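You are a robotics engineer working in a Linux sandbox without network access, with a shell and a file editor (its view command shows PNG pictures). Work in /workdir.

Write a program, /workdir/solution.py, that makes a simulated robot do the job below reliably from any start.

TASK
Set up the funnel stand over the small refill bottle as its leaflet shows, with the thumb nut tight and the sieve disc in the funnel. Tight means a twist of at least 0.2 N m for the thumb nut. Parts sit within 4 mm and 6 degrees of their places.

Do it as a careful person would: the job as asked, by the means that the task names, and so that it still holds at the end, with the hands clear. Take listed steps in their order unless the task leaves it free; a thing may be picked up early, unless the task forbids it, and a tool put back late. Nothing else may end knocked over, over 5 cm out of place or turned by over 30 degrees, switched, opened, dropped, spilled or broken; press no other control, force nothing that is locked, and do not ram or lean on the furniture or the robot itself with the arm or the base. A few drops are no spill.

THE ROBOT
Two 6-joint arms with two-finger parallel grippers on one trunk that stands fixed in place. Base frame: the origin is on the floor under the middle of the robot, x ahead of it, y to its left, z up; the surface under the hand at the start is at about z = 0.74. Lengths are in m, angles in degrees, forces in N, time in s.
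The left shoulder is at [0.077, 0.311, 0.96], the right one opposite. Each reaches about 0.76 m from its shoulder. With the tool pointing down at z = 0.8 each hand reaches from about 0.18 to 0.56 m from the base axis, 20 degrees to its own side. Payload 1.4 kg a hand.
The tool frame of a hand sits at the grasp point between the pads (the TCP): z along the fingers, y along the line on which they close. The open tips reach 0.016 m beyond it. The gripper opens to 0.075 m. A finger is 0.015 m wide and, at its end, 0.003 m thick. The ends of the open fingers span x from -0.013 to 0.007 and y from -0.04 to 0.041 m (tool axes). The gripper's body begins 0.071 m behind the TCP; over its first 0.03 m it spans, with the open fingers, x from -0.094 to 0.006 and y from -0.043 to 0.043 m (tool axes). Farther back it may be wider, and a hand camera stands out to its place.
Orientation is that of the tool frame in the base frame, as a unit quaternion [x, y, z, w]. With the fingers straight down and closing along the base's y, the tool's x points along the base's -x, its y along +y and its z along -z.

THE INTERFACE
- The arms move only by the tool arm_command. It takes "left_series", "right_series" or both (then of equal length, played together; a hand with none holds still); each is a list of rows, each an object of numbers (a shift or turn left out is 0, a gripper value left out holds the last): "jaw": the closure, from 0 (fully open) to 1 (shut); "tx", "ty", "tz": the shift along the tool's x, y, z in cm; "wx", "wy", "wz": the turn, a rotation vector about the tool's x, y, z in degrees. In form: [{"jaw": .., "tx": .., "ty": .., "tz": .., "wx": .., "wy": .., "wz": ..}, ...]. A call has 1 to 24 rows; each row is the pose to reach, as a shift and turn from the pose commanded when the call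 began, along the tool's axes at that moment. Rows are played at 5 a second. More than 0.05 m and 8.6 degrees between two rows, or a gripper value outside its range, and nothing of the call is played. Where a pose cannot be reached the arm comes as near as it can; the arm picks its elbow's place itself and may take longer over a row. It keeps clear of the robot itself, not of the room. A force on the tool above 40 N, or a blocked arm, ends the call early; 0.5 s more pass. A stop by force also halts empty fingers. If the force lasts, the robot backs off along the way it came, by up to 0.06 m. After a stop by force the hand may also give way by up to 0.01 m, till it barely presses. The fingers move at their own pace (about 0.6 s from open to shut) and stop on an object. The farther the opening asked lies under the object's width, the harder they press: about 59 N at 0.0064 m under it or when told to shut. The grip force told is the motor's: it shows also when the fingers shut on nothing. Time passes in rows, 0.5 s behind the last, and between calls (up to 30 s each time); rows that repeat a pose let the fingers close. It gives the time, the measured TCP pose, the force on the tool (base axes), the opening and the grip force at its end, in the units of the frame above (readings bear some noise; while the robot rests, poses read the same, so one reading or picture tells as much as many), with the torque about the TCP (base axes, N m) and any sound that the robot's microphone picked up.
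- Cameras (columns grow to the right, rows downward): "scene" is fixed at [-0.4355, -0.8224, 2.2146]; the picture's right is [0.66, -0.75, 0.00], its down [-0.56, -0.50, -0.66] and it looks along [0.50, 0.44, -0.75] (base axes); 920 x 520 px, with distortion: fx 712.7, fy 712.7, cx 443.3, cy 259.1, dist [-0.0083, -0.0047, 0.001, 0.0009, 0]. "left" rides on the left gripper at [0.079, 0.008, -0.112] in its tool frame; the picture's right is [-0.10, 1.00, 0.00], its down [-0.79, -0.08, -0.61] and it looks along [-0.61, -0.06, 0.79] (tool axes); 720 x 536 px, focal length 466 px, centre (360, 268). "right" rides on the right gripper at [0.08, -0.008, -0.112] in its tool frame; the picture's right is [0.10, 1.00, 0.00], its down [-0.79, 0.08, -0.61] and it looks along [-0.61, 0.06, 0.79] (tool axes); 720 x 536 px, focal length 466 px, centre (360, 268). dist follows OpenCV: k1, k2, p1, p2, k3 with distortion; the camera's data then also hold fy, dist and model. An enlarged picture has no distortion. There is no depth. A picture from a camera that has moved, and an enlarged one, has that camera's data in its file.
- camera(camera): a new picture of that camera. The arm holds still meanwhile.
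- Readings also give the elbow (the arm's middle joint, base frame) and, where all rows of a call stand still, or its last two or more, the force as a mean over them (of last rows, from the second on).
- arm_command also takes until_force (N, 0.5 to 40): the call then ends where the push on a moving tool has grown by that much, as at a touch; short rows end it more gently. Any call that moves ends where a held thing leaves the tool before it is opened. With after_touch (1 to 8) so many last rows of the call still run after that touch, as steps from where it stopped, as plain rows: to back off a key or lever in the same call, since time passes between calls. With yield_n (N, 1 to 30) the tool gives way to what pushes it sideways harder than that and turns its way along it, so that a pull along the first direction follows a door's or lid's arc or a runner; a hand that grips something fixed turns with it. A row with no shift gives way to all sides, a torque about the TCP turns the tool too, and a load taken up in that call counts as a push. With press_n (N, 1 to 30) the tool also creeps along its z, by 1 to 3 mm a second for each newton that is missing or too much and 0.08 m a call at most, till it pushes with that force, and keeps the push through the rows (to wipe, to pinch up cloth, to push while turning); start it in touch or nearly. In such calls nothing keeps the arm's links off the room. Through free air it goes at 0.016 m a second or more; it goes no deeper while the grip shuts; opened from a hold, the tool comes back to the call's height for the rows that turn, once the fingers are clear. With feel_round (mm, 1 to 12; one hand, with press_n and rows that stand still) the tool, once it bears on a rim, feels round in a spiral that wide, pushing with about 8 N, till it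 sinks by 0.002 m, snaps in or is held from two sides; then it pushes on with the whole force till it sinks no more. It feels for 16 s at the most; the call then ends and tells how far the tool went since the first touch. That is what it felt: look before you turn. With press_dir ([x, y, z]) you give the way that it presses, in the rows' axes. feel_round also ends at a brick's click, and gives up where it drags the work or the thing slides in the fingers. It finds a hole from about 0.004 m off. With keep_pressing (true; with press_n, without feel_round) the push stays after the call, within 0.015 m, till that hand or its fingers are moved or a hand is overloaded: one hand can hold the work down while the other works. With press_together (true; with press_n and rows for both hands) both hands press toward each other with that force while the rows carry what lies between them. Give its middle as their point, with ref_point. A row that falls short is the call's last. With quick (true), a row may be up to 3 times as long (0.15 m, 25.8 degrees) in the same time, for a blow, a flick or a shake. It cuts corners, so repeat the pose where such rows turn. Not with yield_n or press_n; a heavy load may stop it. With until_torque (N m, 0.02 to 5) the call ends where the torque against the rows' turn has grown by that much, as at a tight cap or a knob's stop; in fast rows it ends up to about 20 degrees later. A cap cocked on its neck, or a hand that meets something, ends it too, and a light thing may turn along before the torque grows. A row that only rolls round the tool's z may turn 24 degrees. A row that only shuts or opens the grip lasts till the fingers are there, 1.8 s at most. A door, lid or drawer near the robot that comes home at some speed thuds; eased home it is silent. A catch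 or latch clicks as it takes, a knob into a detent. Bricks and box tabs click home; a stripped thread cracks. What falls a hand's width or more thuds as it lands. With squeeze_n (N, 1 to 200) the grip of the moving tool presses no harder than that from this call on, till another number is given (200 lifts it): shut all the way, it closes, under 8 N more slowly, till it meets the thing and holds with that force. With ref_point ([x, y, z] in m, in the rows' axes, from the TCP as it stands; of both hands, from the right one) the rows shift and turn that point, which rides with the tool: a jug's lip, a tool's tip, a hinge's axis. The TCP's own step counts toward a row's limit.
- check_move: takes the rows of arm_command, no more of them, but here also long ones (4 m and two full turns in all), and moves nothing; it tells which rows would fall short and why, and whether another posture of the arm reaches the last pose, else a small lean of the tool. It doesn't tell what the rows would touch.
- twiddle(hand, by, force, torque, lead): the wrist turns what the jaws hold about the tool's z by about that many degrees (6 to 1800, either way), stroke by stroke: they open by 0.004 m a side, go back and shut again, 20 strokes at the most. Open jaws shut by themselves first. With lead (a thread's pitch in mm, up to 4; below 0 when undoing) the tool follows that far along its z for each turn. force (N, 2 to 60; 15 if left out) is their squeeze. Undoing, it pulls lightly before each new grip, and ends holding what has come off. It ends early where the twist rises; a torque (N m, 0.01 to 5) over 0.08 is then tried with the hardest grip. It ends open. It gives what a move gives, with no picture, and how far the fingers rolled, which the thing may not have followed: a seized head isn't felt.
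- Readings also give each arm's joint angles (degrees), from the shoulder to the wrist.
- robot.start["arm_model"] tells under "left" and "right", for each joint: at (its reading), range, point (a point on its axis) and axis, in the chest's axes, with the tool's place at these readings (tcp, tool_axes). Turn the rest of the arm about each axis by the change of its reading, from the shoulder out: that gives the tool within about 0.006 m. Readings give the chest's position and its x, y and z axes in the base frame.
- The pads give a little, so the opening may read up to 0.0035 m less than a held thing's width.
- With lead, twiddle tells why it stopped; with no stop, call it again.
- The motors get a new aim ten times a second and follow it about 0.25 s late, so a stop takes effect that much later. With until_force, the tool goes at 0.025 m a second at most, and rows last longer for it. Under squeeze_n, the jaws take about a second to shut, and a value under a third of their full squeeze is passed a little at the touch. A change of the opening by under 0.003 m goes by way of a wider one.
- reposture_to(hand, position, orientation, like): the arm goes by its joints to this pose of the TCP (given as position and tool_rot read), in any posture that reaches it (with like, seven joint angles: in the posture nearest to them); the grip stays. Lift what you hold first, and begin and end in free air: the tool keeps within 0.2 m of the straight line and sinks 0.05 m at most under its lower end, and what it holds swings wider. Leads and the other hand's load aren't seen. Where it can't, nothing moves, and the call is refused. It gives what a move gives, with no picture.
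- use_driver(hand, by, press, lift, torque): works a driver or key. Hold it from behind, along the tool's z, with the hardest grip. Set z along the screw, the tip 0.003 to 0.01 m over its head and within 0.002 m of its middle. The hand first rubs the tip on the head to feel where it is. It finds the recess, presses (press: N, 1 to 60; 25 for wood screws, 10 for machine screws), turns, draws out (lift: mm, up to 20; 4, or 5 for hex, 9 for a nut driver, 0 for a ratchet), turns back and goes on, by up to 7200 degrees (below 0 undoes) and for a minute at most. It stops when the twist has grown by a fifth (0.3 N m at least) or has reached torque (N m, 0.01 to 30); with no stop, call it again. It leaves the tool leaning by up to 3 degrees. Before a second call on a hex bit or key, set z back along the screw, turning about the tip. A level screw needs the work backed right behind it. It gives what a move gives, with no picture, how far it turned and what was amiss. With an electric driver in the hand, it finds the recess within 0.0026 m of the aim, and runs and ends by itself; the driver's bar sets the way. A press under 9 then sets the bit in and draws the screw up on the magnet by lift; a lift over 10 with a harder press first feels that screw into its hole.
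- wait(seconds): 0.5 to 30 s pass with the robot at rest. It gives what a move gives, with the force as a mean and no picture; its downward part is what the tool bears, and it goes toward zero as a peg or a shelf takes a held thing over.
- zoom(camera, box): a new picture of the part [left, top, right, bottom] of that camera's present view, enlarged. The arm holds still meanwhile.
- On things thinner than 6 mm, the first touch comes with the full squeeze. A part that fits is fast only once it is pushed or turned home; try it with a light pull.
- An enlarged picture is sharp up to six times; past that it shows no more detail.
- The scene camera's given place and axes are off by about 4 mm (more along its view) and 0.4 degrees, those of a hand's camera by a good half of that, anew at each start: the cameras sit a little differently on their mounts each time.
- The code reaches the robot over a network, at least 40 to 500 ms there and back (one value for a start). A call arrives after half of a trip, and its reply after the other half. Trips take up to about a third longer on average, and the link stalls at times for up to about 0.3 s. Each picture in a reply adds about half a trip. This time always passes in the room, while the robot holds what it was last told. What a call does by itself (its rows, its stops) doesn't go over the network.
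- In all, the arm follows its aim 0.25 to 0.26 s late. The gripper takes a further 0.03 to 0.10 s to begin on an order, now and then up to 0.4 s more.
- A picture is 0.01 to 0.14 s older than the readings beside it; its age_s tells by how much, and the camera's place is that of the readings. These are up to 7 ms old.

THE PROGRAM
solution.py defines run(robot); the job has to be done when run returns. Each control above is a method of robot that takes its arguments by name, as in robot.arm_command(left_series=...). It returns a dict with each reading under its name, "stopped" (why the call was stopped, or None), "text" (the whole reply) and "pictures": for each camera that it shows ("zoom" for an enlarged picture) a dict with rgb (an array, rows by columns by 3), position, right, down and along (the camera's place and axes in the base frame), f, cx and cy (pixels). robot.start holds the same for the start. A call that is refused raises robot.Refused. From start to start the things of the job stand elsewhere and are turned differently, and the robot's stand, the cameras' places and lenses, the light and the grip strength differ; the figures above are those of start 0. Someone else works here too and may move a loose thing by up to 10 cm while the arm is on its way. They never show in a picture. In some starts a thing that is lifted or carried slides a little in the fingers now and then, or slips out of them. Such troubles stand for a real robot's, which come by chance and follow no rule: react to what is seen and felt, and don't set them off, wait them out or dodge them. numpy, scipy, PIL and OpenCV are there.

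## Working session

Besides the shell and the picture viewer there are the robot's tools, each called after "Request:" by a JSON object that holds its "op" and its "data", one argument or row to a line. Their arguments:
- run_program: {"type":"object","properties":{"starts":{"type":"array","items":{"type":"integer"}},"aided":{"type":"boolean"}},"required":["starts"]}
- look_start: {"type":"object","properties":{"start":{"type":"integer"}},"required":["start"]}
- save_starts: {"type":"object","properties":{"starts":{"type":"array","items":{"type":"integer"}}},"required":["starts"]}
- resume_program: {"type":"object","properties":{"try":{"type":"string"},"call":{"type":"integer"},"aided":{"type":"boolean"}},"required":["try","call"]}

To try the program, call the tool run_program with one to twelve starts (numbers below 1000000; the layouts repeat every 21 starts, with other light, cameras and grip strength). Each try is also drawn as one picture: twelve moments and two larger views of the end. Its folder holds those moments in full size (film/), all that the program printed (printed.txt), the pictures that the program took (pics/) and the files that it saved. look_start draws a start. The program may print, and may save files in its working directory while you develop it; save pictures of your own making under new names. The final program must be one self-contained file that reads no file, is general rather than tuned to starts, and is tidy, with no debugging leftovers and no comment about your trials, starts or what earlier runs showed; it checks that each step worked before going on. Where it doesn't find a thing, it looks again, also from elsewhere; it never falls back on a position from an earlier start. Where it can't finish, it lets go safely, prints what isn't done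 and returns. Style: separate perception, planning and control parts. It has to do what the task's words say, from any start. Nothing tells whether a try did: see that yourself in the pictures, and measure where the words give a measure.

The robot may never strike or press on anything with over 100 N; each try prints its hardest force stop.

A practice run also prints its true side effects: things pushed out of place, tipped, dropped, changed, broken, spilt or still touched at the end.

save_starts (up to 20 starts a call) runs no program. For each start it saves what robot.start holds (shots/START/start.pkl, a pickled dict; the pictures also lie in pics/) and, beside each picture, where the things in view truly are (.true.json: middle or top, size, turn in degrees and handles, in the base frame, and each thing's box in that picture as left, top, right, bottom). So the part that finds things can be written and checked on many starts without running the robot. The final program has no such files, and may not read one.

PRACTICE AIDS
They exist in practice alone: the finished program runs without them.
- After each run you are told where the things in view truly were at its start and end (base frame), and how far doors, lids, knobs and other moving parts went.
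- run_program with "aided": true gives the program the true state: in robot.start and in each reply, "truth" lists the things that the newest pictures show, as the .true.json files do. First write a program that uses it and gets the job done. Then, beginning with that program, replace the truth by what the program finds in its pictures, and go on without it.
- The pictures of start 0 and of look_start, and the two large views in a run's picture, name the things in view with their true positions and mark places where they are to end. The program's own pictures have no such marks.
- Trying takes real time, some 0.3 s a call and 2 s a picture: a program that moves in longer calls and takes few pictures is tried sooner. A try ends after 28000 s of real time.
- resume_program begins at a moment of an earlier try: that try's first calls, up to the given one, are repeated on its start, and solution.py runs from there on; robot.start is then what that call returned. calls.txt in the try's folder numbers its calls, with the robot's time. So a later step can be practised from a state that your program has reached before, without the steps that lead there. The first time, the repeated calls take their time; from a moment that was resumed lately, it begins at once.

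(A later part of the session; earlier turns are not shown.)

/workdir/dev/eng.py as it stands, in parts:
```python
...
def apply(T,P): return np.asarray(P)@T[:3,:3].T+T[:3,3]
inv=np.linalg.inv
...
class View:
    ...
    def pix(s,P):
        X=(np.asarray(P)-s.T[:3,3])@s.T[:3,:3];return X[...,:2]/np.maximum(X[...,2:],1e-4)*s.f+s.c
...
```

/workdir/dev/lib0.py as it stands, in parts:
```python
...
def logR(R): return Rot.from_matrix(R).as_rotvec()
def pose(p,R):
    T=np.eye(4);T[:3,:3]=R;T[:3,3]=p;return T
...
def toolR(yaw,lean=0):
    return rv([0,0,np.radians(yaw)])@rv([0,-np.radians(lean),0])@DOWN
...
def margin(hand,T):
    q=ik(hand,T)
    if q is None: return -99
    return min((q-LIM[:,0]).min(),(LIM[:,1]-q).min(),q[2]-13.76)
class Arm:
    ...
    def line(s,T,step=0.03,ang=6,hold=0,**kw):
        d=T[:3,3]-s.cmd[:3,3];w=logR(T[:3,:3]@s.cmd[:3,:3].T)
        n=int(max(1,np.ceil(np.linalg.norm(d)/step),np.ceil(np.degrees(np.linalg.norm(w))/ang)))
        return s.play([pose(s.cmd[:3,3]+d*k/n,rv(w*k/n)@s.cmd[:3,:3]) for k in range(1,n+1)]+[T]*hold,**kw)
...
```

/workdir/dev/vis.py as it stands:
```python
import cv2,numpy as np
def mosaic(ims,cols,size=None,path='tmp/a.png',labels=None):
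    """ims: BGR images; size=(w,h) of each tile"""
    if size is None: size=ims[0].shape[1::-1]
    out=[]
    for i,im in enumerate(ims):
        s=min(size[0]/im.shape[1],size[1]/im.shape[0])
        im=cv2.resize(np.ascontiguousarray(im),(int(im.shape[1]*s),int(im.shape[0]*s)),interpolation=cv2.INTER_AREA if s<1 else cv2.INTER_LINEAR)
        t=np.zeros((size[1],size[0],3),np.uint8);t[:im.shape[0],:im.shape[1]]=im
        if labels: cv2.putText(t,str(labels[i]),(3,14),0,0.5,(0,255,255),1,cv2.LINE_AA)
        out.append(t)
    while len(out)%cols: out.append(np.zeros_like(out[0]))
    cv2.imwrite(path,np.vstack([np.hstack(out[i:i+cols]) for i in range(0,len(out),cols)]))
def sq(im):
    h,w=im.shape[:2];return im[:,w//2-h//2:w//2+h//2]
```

View /workdir/start0/pics/000_scene.png

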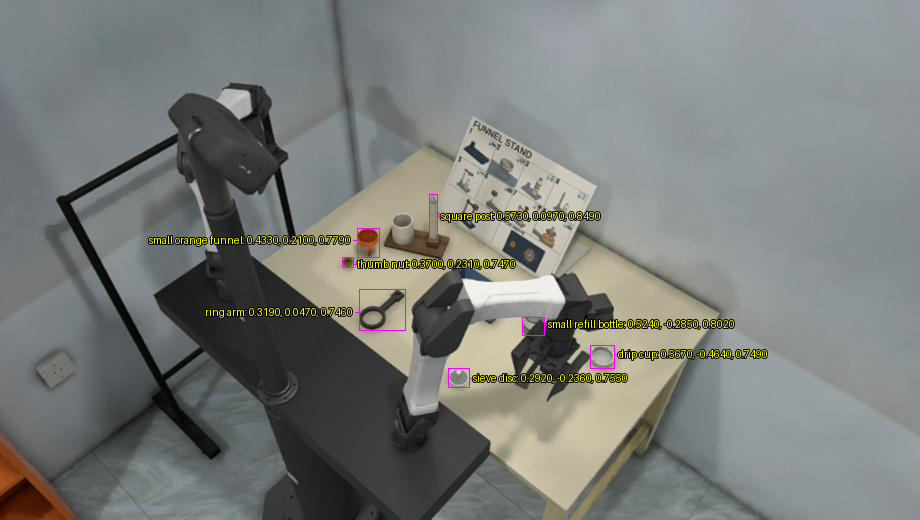

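```bash
cd /workdir && python3 -c "
import json
L=json.load(open('layouts.json'))
for k,v in L.items():
    print(k,{n:([round(x,3) for x in (t.get('middle') or t.get('top'))],t.get('turn')) for n,t in v.items()})
" | cut -c1-520; python3 -c "
import json
L=json.load(open('/workdir/layouts.json'));print(json.dumps(L['0'])[:2500])"; cat dev/exp006.py | tail -40; ls runs/008_start15 runs/010_start19
```

```text
{"cup": {"name": "drip cup", "centre": [0.567, -0.464, 0.749], "size": [0.058, 0.058, 0.018], "yaw": -38.0, "tilt": 0, "foot_top_z": [0.74, 0.758], "box": [0, 291, 8, 319]}, "bottle": {"name": "small refill bottle", "centre": [0.524, -0.285, 0.802], "size": [0.05, 0.05, 0.125], "yaw": 33.0, "tilt": 0, "foot_top_z": [0.74, 0.865], "box": [108, 263, 168, 310]}, "post": {"name": "square post", "centre": [0.573, 0.097, 0.849], "size": [0.016, 0.016, 0.19], "yaw": -66.0, "tilt": 0, "foot_top_z": [0.754, 0.944]}, "arm": {"name": "ring arm", "centre": [0.319, 0.047, 0.746], "size": [0.142, 0.068, 0.012], "yaw": -179.0, "tilt": 0, "foot_top_z": [0.74, 0.752], "box": [546, 6, 679, 210]}, "funnel": {"name": "small orange funnel", "centre": [0.433, 0.21, 0.779], "size": [0.058, 0.058, 0.079], "yaw": -97.0, "tilt": 0, "foot_top_z": [0.74, 0.819], "box": [708, 265, 720, 284]}, "disc": {"name": "sieve disc", "centre": [0.292, -0.236, 0.755], "size": [0.05, 0.05, 0.03], "yaw": -166.0, "tilt": 0, "foot_top_z": [0.74, 0.77], "box": [167, 0, 245, 54]}, "nut": {"name": "thumb nut", "centre": [0.37, 0.231, 0.747], "size": [0.027, 0.027, 0.014], "yaw": -61.0, "tilt": 0, "foot_top_z": [0.74, 0.754]}, "base": {"name": "funnel stand base", "centre": [0.52, -0.1, 0.774], "size": [0.19, 0.11, 0.068], "yaw": -90.0, "tilt": 0, "foot_top_z": [0.74, 0.808], "box": [256, 245, 473, 374]}, "holder":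 {"name": "funnel holder", "centre": [0.553, 0.142, 0.78], "size": [0.17, 0.08, 0.08], "yaw": -66.0, "tilt": 0, "foot_top_z": [0.74, 0.82], "box": [588, 311, 707, 426]}}
def zoom_at(robot,name,c,P,size):
    u,v=proj(c,P)[0];h,w=c['rgb'].shape[:2]
    r=size*c['f']/np.linalg.norm(np.array(P)-c['position'])/2
    r=max(r,h/12);rx=r*w/h
    u=min(max(u,rx),w-rx);v=min(max(v,r),h-r)
    return robot.zoom(camera=name,box=[int(u-rx),int(v-r),int(u+rx),int(v+r)])
HANDPTS=np.array([[0,.04,.016],[0,-.04,.016],[-.094,.045,-.071],[-.094,-.045,-.071],[.1,0,-.112],[.08,0,-.09],[0,.06,-.071],[0,-.06,-.071]])
def low(T): return (HANDPTS@T[:3,:3].T+T[:3,3])[:,2].min()
def safe_go(A,T,zs=0.98):
    a=A.cmd.copy();b=T.copy()
    a[2,3]+=max(0,zs-low(a));b[2,3]+=max(0,zs-low(b))
    if a[2,3]>A.cmd[2,3]+1e-4: A.line(a,step=0.04)
    A.line(b,step=0.04,ang=8)
    if b[2,3]>T[2,3]+1e-4: A.line(T,step=0.03)
def run(robot):
    L=Arm(robot,'left');R=Arm(robot,'right')
    home={'left':pose([0.25,0.5,1.0],toolR(30)),'right':pose([0.25,-0.5,1.0],toolR(-30))}
    L.line(home['left']);R.line(home['right'])
    r=robot.camera(camera='scene');log=[]
    tr={t['name'].split()[-1]:t for t in robot.start['truth']}
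    B=np.array([0.52,-0.05,0.76]) if 'base' not in tr else np.array(tr['base']['centre'])
    rng=np.random.default_rng(1)
    for A in (R,L):
        sg=1 if A is L else -1
        az=np.degrees(np.arctan2(B[1]-0.3*sg,B[0]-0.06));n=0
        while n<30:
            T=lookT(B,az+rng.uniform(-90,90),rng.uniform(-45,35),rng.uniform(0.25,0.45),rng.uniform(12,18))
            c=T[:3,3]+T[:3,:3]@[0.08,0,-0.112]
            Q=rv(rng.normal(size=3)*[0.3,0.3,0.1]);T=pose(B+Q@(T[:3,3]-B),Q@T[:3,:3])
            if margin(A.hand,T)<4 or low(T)<0.965: continue
            ok=True
            for k in np.linspace(0,1,12):
                M=pose(A.cmd[:3,3]*(1-k)+T[:3,3]*k,rv(logR(T[:3,:3]@A.cmd[:3,:3].T)*k)@A.cmd[:3,:3])
                ok&=margin(A.hand,M)>1 and low(M)>0.955
            if not ok: continue
            q0=A.q.copy();A.line(T,step=0.04,ang=7);n+=1
            r=robot.camera(camera=A.hand)
            log.append(dict(hand=A.hand,T=A.T,q=A.q,q0=q0,cam=r['pictures'][A.hand],f=A.f,m=A.m,B=B,cmd=A.cmd))
        A.line(pose(A.cmd[:3,3]+[-0.05,0,0.03],A.cmd[:3,:3]));A.line(home[A.hand])
    pickle.dump(log,open('log.pkl','wb'))
runs/008_start15:
calls.txt
film
film.png
log.pkl
pics
printed.txt
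solution.py

runs/010_start19:
calls.txt
film
film.png
jaws.pkl
log.pkl
pics
printed.txt
solution.pyTraceback (most recent call last):
  File "<string>", line 5, in <module>
    print(k,{n:([round(x,3) for x in (t.get('middle') or t.get('top'))],t.get('turn')) for n,t in v.items()})
                                      ^^^^^^^^^^^^^^^^^^^^^^^^^^^^^^^
TypeError: 'NoneType' object is not iterable
```

```bash
cd /workdir && python3 -c "
import json
L=json.load(open('layouts.json'))
for k,v in L.items():
    print(k,' '.join('%s(%.2f,%.2f%s)'%(n[:4],t['centre'][0],t['centre'][1],(',%d'%t['yaw']) if n in('arm','base','holder','post','leaflet') else '') for n,t in v.items()))
"; ls runs/001_start0/pics runs/004_start15/pics runs/005_start12/pics | head -60
```

```text
0 cup(0.57,-0.46) bott(0.52,-0.28) post(0.57,0.10,-66) arm(0.32,0.05,-179) funn(0.43,0.21) disc(0.29,-0.24) nut(0.37,0.23) base(0.52,-0.10,-90) hold(0.55,0.14,-66)
1 cup(0.29,0.00) bott(0.27,-0.12) post(0.51,0.25,-83) arm(0.29,0.17,-111) funn(0.36,0.25) disc(0.41,-0.21) nut(0.60,0.17) base(0.47,0.00,-90) hold(0.51,0.30,-83)
2 cup(0.39,-0.14) bott(0.35,-0.26) post(0.53,0.08,-70) arm(0.32,0.03,125) funn(0.54,0.30) disc(0.54,-0.33) nut(0.37,0.23) hold(0.51,0.13,-70) base(0.52,-0.10,-90)
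3 cup(0.40,-0.16) bott(0.43,-0.37) post(0.63,0.01,-93) arm(0.50,0.08,79) funn(0.52,0.21) disc(0.51,-0.34) nut(0.59,-0.38)
4 cup(0.31,-0.18) bott(0.20,-0.45) post(0.66,0.02,-155) arm(0.40,0.00,-144) funn(0.47,0.05) disc(0.42,-0.30) nut(0.62,-0.18) base(0.51,-0.16,-135) leaf(0.72,-0.32,-134)
5 cup(0.41,-0.24) bott(0.33,-0.14) post(0.59,0.15,-71) arm(0.35,0.15,-104) funn(0.64,-0.13) disc(0.52,-0.41) nut(0.38,-0.01) base(0.52,-0.10,-90) hold(0.58,0.20,-71)
6 cup(0.48,-0.30) bott(0.37,-0.16) post(0.67,0.13,-53) arm(0.49,0.24,105) funn(0.45,0.29) disc(0.63,-0.25) nut(0.51,0.10) base(0.57,-0.05,-90) hold(0.64,0.17,-53)
7 cup(0.31,-0.02) bott(0.35,-0.15) post(0.55,0.15,-69) arm(0.31,0.19,78) funn(0.57,-0.04) disc(0.49,-0.38) nut(0.35,-0.24) base(0.47,-0.05,-90) hold(0.54,0.20,-69)
8 cup(0.27,-0.07) bott(0.41,-0.30) post(0.54,0.18,-73) arm(0.31,0.23,175) funn(0.50,0.10) disc(0.37,-0.06) nut(0.30,0.12) hold(0.53,0.22,-73) base(0.47,-0.05,-90) leaf(0.68,-0.12,-93)
9 cup(0.35,-0.34) bott(0.51,-0.59) post(0.48,0.10,-110) arm(0.27,0.03,43) funn(0.53,0.04) disc(0.51,-0.44) nut(0.33,-0.09) base(0.47,-0.15,-90) hold(0.50,0.15,-110) leaf(0.69,-0.25,-92)
10 cup(0.56,-0.18) bott(0.29,-0.16) post(0.52,0.27,-93) arm(0.30,0.23,163) funn(0.34,0.28) disc(0.38,-0.14) nut(0.34,0.11) hold(0.52,0.32,-93) base(0.47,0.05,-90)
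11 cup(0.35,-0.09) bott(0.57,-0.26) post(0.56,0.10,-99) arm(0.26,0.14,-141) funn(0.40,0.24) disc(0.40,-0.51) nut(0.33,-0.26) base(0.47,-0.10,-90)
12 cup(0.33,-0.04) bott(0.38,-0.13) post(0.49,0.17,-109) arm(0.30,0.13,78) funn(0.57,0.22) disc(0.52,-0.29) nut(0.69,0.16) base(0.52,-0.10,-90) hold(0.51,0.22,-109) leaf(0.75,-0.15,-79)
13 cup(0.40,-0.29) bott(0.31,-0.38) post(0.70,0.02,-118) arm(0.52,0.17,29) funn(0.48,0.01) disc(0.29,-0.17) nut(0.39,-0.14)
14 cup(0.32,0.00) bott(0.39,-0.25) post(0.53,0.25,-85) arm(0.26,0.22,165) funn(0.39,0.22) disc(0.55,-0.30) nut(0.63,0.17) hold(0.52,0.30,-85) base(0.47,0.00,-90)
15 cup(0.37,0.02) bott(0.49,-0.28) post(0.56,0.16,-90) arm(0.42,0.24,87) funn(0.48,0.26) disc(0.39,-0.20) nut(0.51,0.09) hold(0.56,0.21,-90) base(0.52,-0.05,-90)
16 cup(0.52,-0.20) bott(0.53,-0.05) post(0.49,0.36,-119) arm(0.36,0.29,110) funn(0.37,0.22) disc(0.39,-0.12) nut(0.36,0.13) base(0.52,0.10,-90) hold(0.51,0.41,-119)
17 cup(0.57,-0.39) bott(0.48,-0.23) post(0.54,0.11,-114) arm(0.39,0.23,-111) funn(0.39,0.27) disc(0.30,-0.33) nut(0.37,-0.05)
18 cup(0.31,-0.08) bott(0.27,-0.25) post(0.53,0.16,-81) arm(0.29,0.07,132) funn(0.31,0.20) disc(0.46,-0.37) nut(0.58,0.09) base(0.47,-0.05,-90) hold(0.52,0.21,-81)
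19 cup(0.41,0.11) bott(0.36,-0.18) post(0.54,0.12,-107) arm(0.28,0.17,127) funn(0.39,0.25) disc(0.53,-0.36) nut(0.23,-0.07) hold(0.55,0.17,-107) base(0.47,-0.05,-90)
20 cup(0.41,-0.21) bott(0.55,-0.25) post(0.56,0.15,-82) arm(0.39,0.22,54) funn(0.57,0.33) disc(0.24,-0.22) nut(0.36,0.02) base(0.47,-0.05,-90) hold(0.56,0.20,-82)
runs/001_start0/pics:
000_left.json
000_left.png
000_right.json
000_right.png
000_scene.json
000_scene.png
001_zoom.json
001_zoom.png
002_zoom.json
002_zoom.png
003_zoom.json
003_zoom.png
004_zoom.json
004_zoom.png
005_zoom.json
005_zoom.png
006_zoom.json
006_zoom.png

runs/004_start15/pics:
000_left.json
000_left.png
000_right.json
000_right.png
000_scene.json
000_scene.png
047_right.json
047_right.png
050_right.json
050_right.png

runs/005_start12/pics:
000_left.json
000_left.png
000_right.json
000_right.png
000_scene.json
000_scene.png
004_scene.json
004_scene.png
005_zoom.json
005_zoom.png
006_zoom.json
006_zoom.png
007_zoom.json
007_zoom.png
008_zoom.json
008_zoom.png
009_zoom.json
009_zoom.png
010_zoom.json
010_zoom.png
011_zoom.json
011_zoom.png
012_zoom.json
012_zoom.png
```

```bash
cd /workdir && python3 -c "
import sys;sys.path.insert(0,'dev')
from vis import *
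import glob
fs=sorted(glob.glob('runs/001_start0/pics/*zoom.png'))
mosaic([cv2.imread(f) for f in fs],3,(600,340),'tmp/a.png',[f[-12:] for f in fs])
"
```

```text
(no output)
```

View /workdir/tmp/a.png

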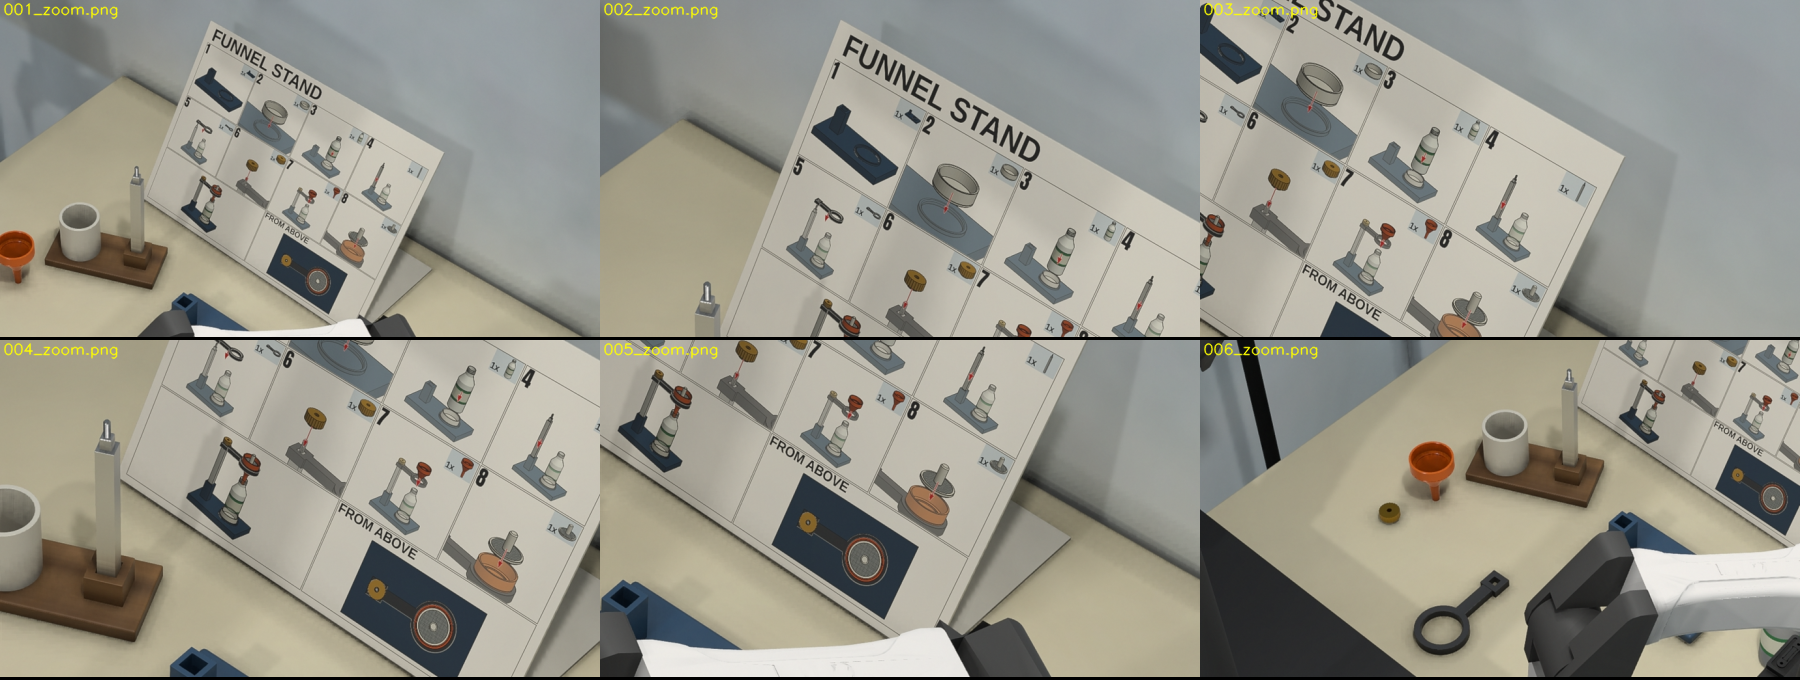

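```bash
cd /workdir && python3 -c "
import pickle,numpy as np
for s in range(30):
    d=pickle.load(open(f'shots/{s}/start.pkl','rb'));c=d['pictures']['scene']
    print(s,d['chest position'],np.round(c['position'],2),round(c['f']),c['rgb'].shape,d['pictures']['left']['rgb'].shape,round(d['pictures']['left']['f']),d['left_position'],d['left_tool_rot'],d['left_grip_width'])
print(d.keys());print(d['arm_model']['left']);print({k:v for k,v in d['pictures']['left'].items() if k!='rgb'})
"; cat runs/010_start19/calls.txt | head -5
```

```text
0 [-0.0001, 0.0, 0.9601] [-0.44 -0.82  2.21] 713 (520, 920, 3) (536, 720, 3) 466 [0.2629, 0.4616, 0.9774] [0.0, 1.0, 0.005, -0.003] 0.0748
1 [-0.0001, -0.0, 0.96] [ 0.07 -0.64  1.41] 634 (520, 920, 3) (536, 720, 3) 466 [0.296, 0.2628, 1.0167] [0.0, 1.0, 0.002, 0.002] 0.0748
2 [-0.0001, 0.0001, 0.9601] [-0.23 -0.98  2.13] 713 (520, 920, 3) (536, 720, 3) 466 [0.329, 0.2191, 0.9789] [0.0, 1.0, -0.001, 0.002] 0.0749
3 [-0.0, -0.0, 0.9602] [-0.12 -1.17  2.09] 713 (520, 920, 3) (536, 720, 3) 466 [0.293, 0.4125, 0.9777] [0.0, 1.0, 0.003, -0.002] 0.0748
4 [-0.0001, 0.0001, 0.96] [0.61 0.62 1.5 ] 713 (520, 920, 3) (536, 720, 3) 466 [0.2827, 0.4268, 0.9748] [0.0, 1.0, 0.008, -0.006] 0.075
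5 [0.0, -0.0, 0.9598] [0.21 0.21 1.81] 713 (520, 920, 3) (536, 720, 3) 466 [0.2801, 0.4354, 0.9994] [-0.001, 1.0, 0.006, 0.0] 0.0749
6 [-0.0001, 0.0001, 0.9601] [0.21 0.6  1.63] 495 (520, 920, 3) (536, 720, 3) 466 [0.2484, 0.476, 0.9786] [0.0, 1.0, 0.008, -0.006] 0.0748
7 [0.0001, -0.0002, 0.9599] [ 0.12 -0.74  1.39] 585 (520, 920, 3) (536, 720, 3) 466 [0.3202, 0.0991, 0.9789] [0.002, 1.0, -0.001, 0.006] 0.0751
8 [0.0001, -0.0002, 0.9599] [ 0.16 -0.58  1.55] 588 (520, 920, 3) (536, 720, 3) 466 [0.3412, 0.1998, 0.9786] [0.0, 1.0, -0.005, 0.004] 0.075
9 [0.0001, -0.0, 0.96] [-0.07 -0.87  1.4 ] 713 (520, 920, 3) (536, 720, 3) 466 [0.2687, 0.0556, 0.979] [0.002, 1.0, -0.001, 0.004] 0.0749
10 [-0.0, -0.0, 0.9598] [-0.51 -0.93  2.01] 713 (520, 920, 3) (536, 720, 3) 466 [0.3284, 0.2222, 0.9787] [0.0, 1.0, 0.001, 0.004] 0.075
11 [0.0001, -0.0001, 0.96] [-0.23  0.67  1.87] 713 (520, 920, 3) (536, 720, 3) 466 [0.2695, 0.4502, 0.9784] [-0.001, 1.0, 0.004, 0.004] 0.0748
12 [-0.0001, -0.0001, 0.96] [ 0.42 -0.77  1.4 ] 606 (520, 920, 3) (536, 720, 3) 466 [0.2792, 0.1857, 1.012] [0.0, 1.0, 0.002, 0.002] 0.075
13 [0.0001, 0.0001, 0.9599] [0.49 0.52 1.64] 661 (520, 920, 3) (536, 720, 3) 466 [0.2907, 0.4152, 0.976] [-0.002, 1.0, 0.008, -0.003] 0.0754
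14 [0.0, -0.0, 0.9602] [-0.26 -0.91  2.18] 713 (520, 920, 3) (536, 720, 3) 466 [0.3179, 0.2347, 0.978] [0.0, 1.0, 0.0, 0.0] 0.075
15 [0.0001, -0.0, 0.96] [ 0.23 -0.07  1.77] 616 (520, 920, 3) (536, 720, 3) 466 [0.3295, 0.2145, 0.9777] [-0.001, 1.0, -0.001, -0.006] 0.0751
16 [-0.0, -0.0001, 0.9601] [ 0.19 -0.3   1.74] 573 (520, 920, 3) (536, 720, 3) 466 [0.3214, 0.2298, 0.9792] [0.0, 1.0, -0.004, 0.003] 0.0752
17 [-0.0, -0.0, 0.9601] [0.15 0.48 1.68] 585 (520, 920, 3) (536, 720, 3) 466 [0.2688, 0.4531, 0.9987] [-0.001, 1.0, 0.01, 0.001] 0.0751
18 [-0.0, -0.0, 0.9599] [0.22 0.62 1.45] 713 (520, 920, 3) (536, 720, 3) 466 [0.2961, 0.1537, 1.0118] [-0.001, 1.0, -0.004, -0.001] 0.075
19 [-0.0001, -0.0001, 0.9599] [0.1  0.64 1.39] 713 (520, 920, 3) (536, 720, 3) 466 [0.2951, 0.157, 0.9786] [0.0, 1.0, -0.002, -0.001] 0.0751
20 [-0.0, 0.0001, 0.9599] [0.15 0.63 1.62] 556 (520, 920, 3) (536, 720, 3) 466 [0.2444, 0.4824, 0.978] [-0.001, 1.0, 0.009, -0.002] 0.0749
21 [0.0, 0.0, 0.96] [ 0.08 -0.76  1.52] 596 (520, 920, 3) (536, 720, 3) 466 [0.305, 0.1345, 0.979] [0.002, 1.0, -0.005, 0.001] 0.075
22 [-0.0, 0.0, 0.9601] [ 0.13 -0.64  1.44] 614 (520, 920, 3) (536, 720, 3) 466 [0.2733, 0.1911, 1.0197] [0.0, 1.0, -0.004, 0.0] 0.0751
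23 [0.0, 0.0, 0.9598] [ 0.   -1.01  1.52] 713 (520, 920, 3) (536, 720, 3) 466 [0.2782, 0.1873, 1.0153] [0.0, 1.0, 0.003, 0.003] 0.0751
24 [-0.0, -0.0, 0.9601] [ 0.3  -0.74  1.59] 676 (520, 920, 3) (536, 720, 3) 466 [0.292, 0.4137, 0.9775] [0.0, 1.0, 0.008, -0.004] 0.0749
25 [-0.0, 0.0, 0.9601] [0.64 0.45 1.64] 713 (520, 920, 3) (536, 720, 3) 466 [0.2836, 0.4269, 0.975] [0.0, 1.0, 0.008, -0.006] 0.0752
26 [-0.0, -0.0001, 0.96] [ 0.26 -0.69  1.49] 515 (520, 920, 3) (536, 720, 3) 466 [0.2576, 0.0885, 1.0208] [0.001, 1.0, -0.005, 0.001] 0.0748
27 [0.0, 0.0, 0.9598] [-0.12 -1.27  1.73] 713 (520, 920, 3) (536, 720, 3) 466 [0.3616, 0.2253, 0.9781] [0.0, 1.0, 0.0, 0.011] 0.075
28 [0.0, -0.0, 0.96] [0.09 0.59 1.37] 616 (520, 920, 3) (536, 720, 3) 466 [0.2678, 0.0595, 0.9786] [0.001, 1.0, -0.001, 0.004] 0.0752
29 [0.0, -0.0, 0.96] [ 0.09 -0.65  1.45] 626 (520, 920, 3) (536, 720, 3) 466 [0.3263, 0.2238, 0.9783] [0.0, 1.0, -0.004, 0.004] 0.0753
dict_keys(['stopped', 'text', 'time', 'left_position', 'left_tool_rot', 'left_ft_force', 'left_wrist_torque', 'left_grip_width', 'left_grip_force', 'left_joint angles', 'left_elbow', 'right_position', 'right_tool_rot', 'right_ft_force', 'right_wrist_torque', 'right_grip_width', 'right_grip_force', 'right_joint angles', 'right_elbow', 'chest position', 'chest axes', 'pictures', 'arm_model'])
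{'at': [13.65, 9.78, 0.0, 94.25, 75.37, 89.69, 13.65], 'range': [[-148.0, 173.0], [-88.0, 118.0], [0.0, 0.0], [2.0, 175.0], [-88.0, 88.0], [2.0, 178.0], [-118.0, 118.0]], 'point': [[0.06, 0.3, -0.0409], [0.0794, 0.2953, 0.0], [0.0794, 0.2953, 0.0], [0.123, 0.2847, 0.2602], [0.3681, 0.2251, 0.259], [0.4073, 0.2157, 0.1854], [0.3692, 0.2247, 0.1497]], 'axis': [[0.0, 0.0, -1.0], [0.236, 0.9717, 0.0], [0.0, 0.0, 0.0], [0.236, 0.9717, 0.0], [0.236, 0.9717, 0.0], [0.9717, -0.236, 0.0105], [-0.0089, 0.0078, 0.9999]], 'slides': [False, False, False, False, False, False, False], 'tcp': [0.3264, 0.2237, 0.0183], 'tool_axes': [[-1.0, 0.0001, -0.0089], [0.0001, 1.0, -0.0078], [0.0089, -0.0078, -0.9999]]}
{'position': array([0.2466, 0.2333, 1.0898]), 'right': array([ 0.0979,  0.9952, -0.0058]), 'down': array([ 0.7811, -0.0733,  0.6201]), 'along': array([ 0.6167, -0.0653, -0.7845]), 'f': 466.2, 'cx': 360.0, 'cy': 268.0, 'age_s': 0.031}
1 3.0 s arm_command
2 4.3 s arm_command
3 5.7 s arm_command
4 5.7 s camera
5 5.8 s zoom
```

```bash
cd /workdir && cat dev/lib0.py > solution.py && cat >> solution.py <<'EOF'
def rows_of(A,Ts):
    rows=[]
    for T in Ts:
        D=np.linalg.inv(A.cmd)@T;t=D[:3,3]*100;w=np.degrees(logR(D[:3,:3]))
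        rows.append(dict(zip(('tx','ty','tz','wx','wy','wz'),map(float,[*t,*w]))))
    return rows
def run(robot):
    L=Arm(robot,'left');R=Arm(robot,'right');log=[]
    for p,yaw,lean in (([0.2,-0.07,0.75],45,0),([0.2,-0.07,0.75],45,-20),([0.18,-0.45,0.8],-45,0),([0.15,-0.3,0.76],0,0),([0.22,-0.3,0.76],0,0),([0.22,-0.3,0.76],0,30),([0.7,-0.1,0.95],0,0)):
        T=pose(p,toolR(yaw,lean));r=robot.check_move(right_series=rows_of(R,[T]));print(p,yaw,lean,margin('right',T),r)
    L.line(pose([0.36,0.3,1.03],toolR(0,0)));L.line(pose([0.36,0.22,1.05],toolR(-80,20)));L.line(pose([0.36,0.22,1.1],toolR(-90,68)))
    for yaw,lean in ((0,0),(80,0),(0,45),(-20,0)):
        R.line(pose([0.36,-0.25,0.98],toolR(yaw,lean)))
        c=robot.camera(camera='left')['pictures']['left'];log.append((R.T,c,R.q))
        c=robot.camera(camera='scene')['pictures']['scene'];log.append((R.T,c,R.q))
    pickle.dump(log,open('log.pkl','wb'))
EOF
```

```text
(no output)
```

Request:
{"op": "run_program", "data": {
  "starts": [15],
  "aided": true
}}

```text
start 15: the program ran to its end; ended at 21 s after 22 calls; force stops 0; side effects: none; picture: runs/011_start15/film.png
truly, at the start (base frame, m): drip cup middle [0.374, 0.019, 0.749], turned -87.0 degrees; small refill bottle middle [0.49, -0.277, 0.802], turned 39.0 degrees; square post middle [0.56, 0.16, 0.849], turned -90.0 degrees; ring arm middle [0.421, 0.236, 0.746], turned 87.0 degrees; small orange funnel middle [0.484, 0.263, 0.779], turned 8.0 degrees; sieve disc middle [0.39, -0.199, 0.755], turned -17.0 degrees; thumb nut middle [0.506, 0.088, 0.747], turned 147.0 degrees; funnel holder middle [0.56, 0.21, 0.78], turned -90.0 degrees; funnel stand base middle [0.52, -0.05, 0.774], turned -90.0 degrees
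truly, at the end (base frame, m): drip cup middle [0.374, 0.019, 0.749], turned -87.0 degrees; small refill bottle middle [0.49, -0.277, 0.802], turned 39.0 degrees; square post middle [0.56, 0.16, 0.849], turned -90.0 degrees; ring arm middle [0.421, 0.236, 0.746], turned 87.0 degrees; small orange funnel middle [0.484, 0.263, 0.779], turned 8.0 degrees; sieve disc middle [0.39, -0.199, 0.755], turned -17.0 degrees; thumb nut middle [0.506, 0.088, 0.747], turned 147.0 degrees; funnel stand base middle [0.52, -0.05, 0.774], turned -90.0 degrees; funnel holder middle [0.56, 0.21, 0.78], turned -90.0 degrees
, 0.012], 'yaw': 87.0, 'tilt': 0, 'foot_top_z': [0.74, 0.752]}, {'name': 'small orange funnel', 'centre': [0.484, 0.263, 0.779], 'size': [0.058, 0.058, 0.079], 'yaw': 8.0, 'tilt': 0, 'foot_top_z': [0.74, 0.819]}, {'name': 'sieve disc', 'centre': [0.39, -0.199, 0.755], 'size': [0.05, 0.05, 0.03], 'yaw': -17.0, 'tilt': 0, 'foot_top_z': [0.74, 0.77]}, {'name': 'thumb nut', 'centre': [0.506, 0.088, 0.747], 'size': [0.027, 0.027, 0.014], 'yaw': 147.0, 'tilt': 0, 'foot_top_z': [0.74, 0.754]}, {'name': 'funnel holder', 'centre': [0.56, 0.21, 0.78], 'size': [0.17, 0.08, 0.08], 'yaw': -90.0, 'tilt': 0, 'foot_top_z': [0.74, 0.82]}, {'name': 'funnel stand base', 'centre': [0.52, -0.05, 0.774], 'size': [0.19, 0.11, 0.068], 'yaw': -90.0, 'tilt': 0, 'foot_top_z': [0.74, 0.808]}], 'pictures': {}}
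[0.7, -0.1, 0.95] 0 0 -99 {'stopped': None, 'text': 'right hand would fall short: row 1 (row 1: joint 4 at its end (1 is at the shoulder); short by 0.295 m and 1.0 degrees; no clear posture reaches the last pose from here)', 'right hand would fall short': 'row 1 (row 1: joint 4 at its end (1 is at the shoulder); short by 0.295 m and 1.0 degrees; no clear posture reaches the last pose from here)', 'truth': [{'name': 'drip cup', 'centre': [0.374, 0.019, 0.749], 'size': [0.058, 0.058, 0.018], 'yaw': -87.0, 'tilt': 0, 'foot_top_z': [0.74, 0.758]}, {'name': 'small refill bottle', 'centre': [0.49, -0.277, 0.802], 'size': [0.05, 0.05, 0.125], 'yaw': 39.0, 'tilt': 0, 'foot_top_z': [0.74, 0.865]}, {'name': 'square post', 'centre': [0.56, 0.16, 0.849], 'size': [0.016, 0.016, 0.19], 'yaw': -90.0, 'tilt': 0, 'foot_top_z': [0.754, 0.944]}, {'name': 'ring arm', 'centre': [0.421, 0.236, 0.746], 'size': [0.142, 0.068, 0.012], 'yaw': 87.0, 'tilt': 0, 'foot_top_z': [0.74, 0.752]}, {'name': 'small orange funnel', 'centre': [0.484, 0.263, 0.779], 'size': [0.058, 0.058, 0.079], 'yaw': 8.0, 'tilt': 0, 'foot_top_z': [0.74, 0.819]}, {'name': 'sieve disc', 'centre': [0.39, -0.199, 0.755], 'size': [0.05, 0.05, 0.03], 'yaw': -17.0, 'tilt': 0, 'foot_top_z': [0.74, 0.77]}, {'name': 'thumb nut', 'centre': [0.506, 0.088, 0.747], 'size': [0.027, 0.027, 0.014], 'yaw': 147.0, 'tilt': 0, 'foot_top_z': [0.74, 0.754]}, {'name': 'funnel holder', 'centre': [0.56, 0.21, 0.78], 'size': [0.17, 0.08, 0.08], 'yaw': -90.0, 'tilt': 0, 'foot_top_z': [0.74, 0.82]}, {'name': 'funnel stand base', 'centre': [0.52, -0.05, 0.774], 'size': [0.19, 0.11, 0.068], 'yaw': -90.0, 'tilt': 0, 'foot_top_z': [0.74, 0.808]}], 'pictures': {}}
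```

```bash
cd /workdir && sed "s/'truth'.*//" runs/011_start15/printed.txt | cut -c1-330; cat > tmp/t10.py <<'EOF'
import sys;sys.path.insert(0,'dev')
from eng import *
from vis import *
import pickle
log=pickle.load(open('runs/011_start15/log.pkl','rb'));ims=[]
for T,c,q in log:
    v=View(c);im=np.ascontiguousarray(v.rgb[:,:,::-1]);ims.append(im)
mosaic(ims,4,(480,360))
EOF
python3 tmp/t10.py
```

```text
[0.2, -0.07, 0.75] 45 0 50.566918283340996 {'stopped': None, 'text': "right hand would fall short: row 1 (row 1: the arm would meet the robot's body; short by 0.046 m and 5.0 degrees; no clear posture reaches the last pose from here; it does with the tool turned by [0.0, 15.0, 0.0] degrees about the base axes)", 'right hand woul
[0.2, -0.07, 0.75] 45 -20 37.33792333776495 {'stopped': None, 'text': 'every row is in reach', 'every row is in reach': '', 
[0.18, -0.45, 0.8] -45 0 34.179511989381695 {'stopped': None, 'text': 'every row is in reach', 'every row is in reach': '', 
[0.15, -0.3, 0.76] 0 0 8.208806280649469 {'stopped': None, 'text': "right hand would fall short: row 1 (row 1: the arm would meet the robot's body; short by 0.107 m and 0.0 degrees; no clear posture reaches the last pose from here)", 'right hand would fall short': "row 1 (row 1: the arm would meet the robot's body; short by 0.10
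[0.22, -0.3, 0.76] 0 0 23.96642123751269 {'stopped': None, 'text': 'every row is in reach', 'every row is in reach': '', 
[0.22, -0.3, 0.76] 0 30 -4.4599888822521905 {'stopped': None, 'text': "right hand would fall short: row 1 (row 1: the arm would meet the robot's body; short by 0.073 m and 9.0 degrees; no clear posture reaches the last pose from here; it does with the tool turned by [0.0, 30.0, 0.0] degrees about the base axes)", 'right hand wou
[0.7, -0.1, 0.95] 0 0 -99 {'stopped': None, 'text': 'right hand would fall short: row 1 (row 1: joint 4 at its end (1 is at the shoulder); short by 0.295 m and 1.0 degrees; no clear posture reaches the last pose from here)', 'right hand would fall short': 'row 1 (row 1: joint 4 at its end (1 is at the shoulder); short by 0.295 m
```

View /workdir/tmp/a.png

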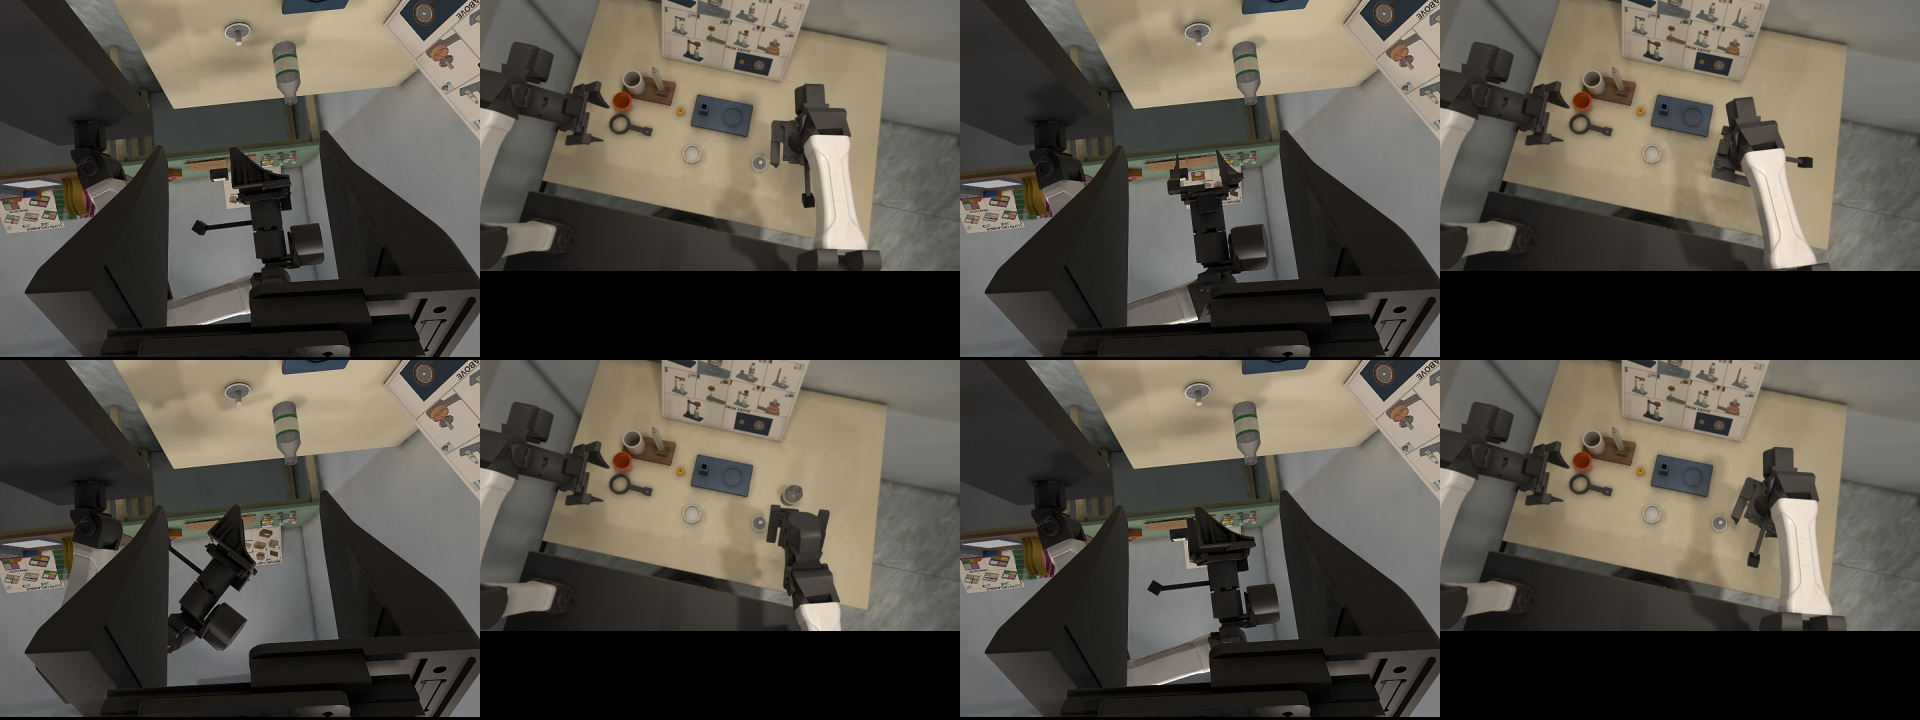

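```bash
cd /workdir && cat > tmp/t10.py <<'EOF'
import sys;sys.path.insert(0,'dev')
from eng import *
from vis import *
import pickle
log=pickle.load(open('runs/011_start15/log.pkl','rb'));ims=[]
for k in (0,2):
    T,c,q=log[k]
    v=View(c);print(v.pix(T[:3,3]),v.pix(apply(T,[0.08,-0.008,-0.112])),apply(inv(T),v.T[:3,3]))
    im=np.ascontiguousarray((255*(v.rgb[:,:,::-1]/255.)**0.55).astype(np.uint8))[200:470,260:530]
    im=cv2.resize(im,None,fx=3.4,fy=3.4,interpolation=cv2.INTER_CUBIC);ims.append(im)
mosaic(ims,2)
EOF
python3 tmp/t10.py
```

```text
[352.79654246 225.51782285] [295.70324476 316.49111197] [ 0.00323485  0.59275554 -0.11439692]
[351.96465654 225.46967154] [352.99822731 312.62985739] [-0.58447928  0.11352761 -0.11308743]
```

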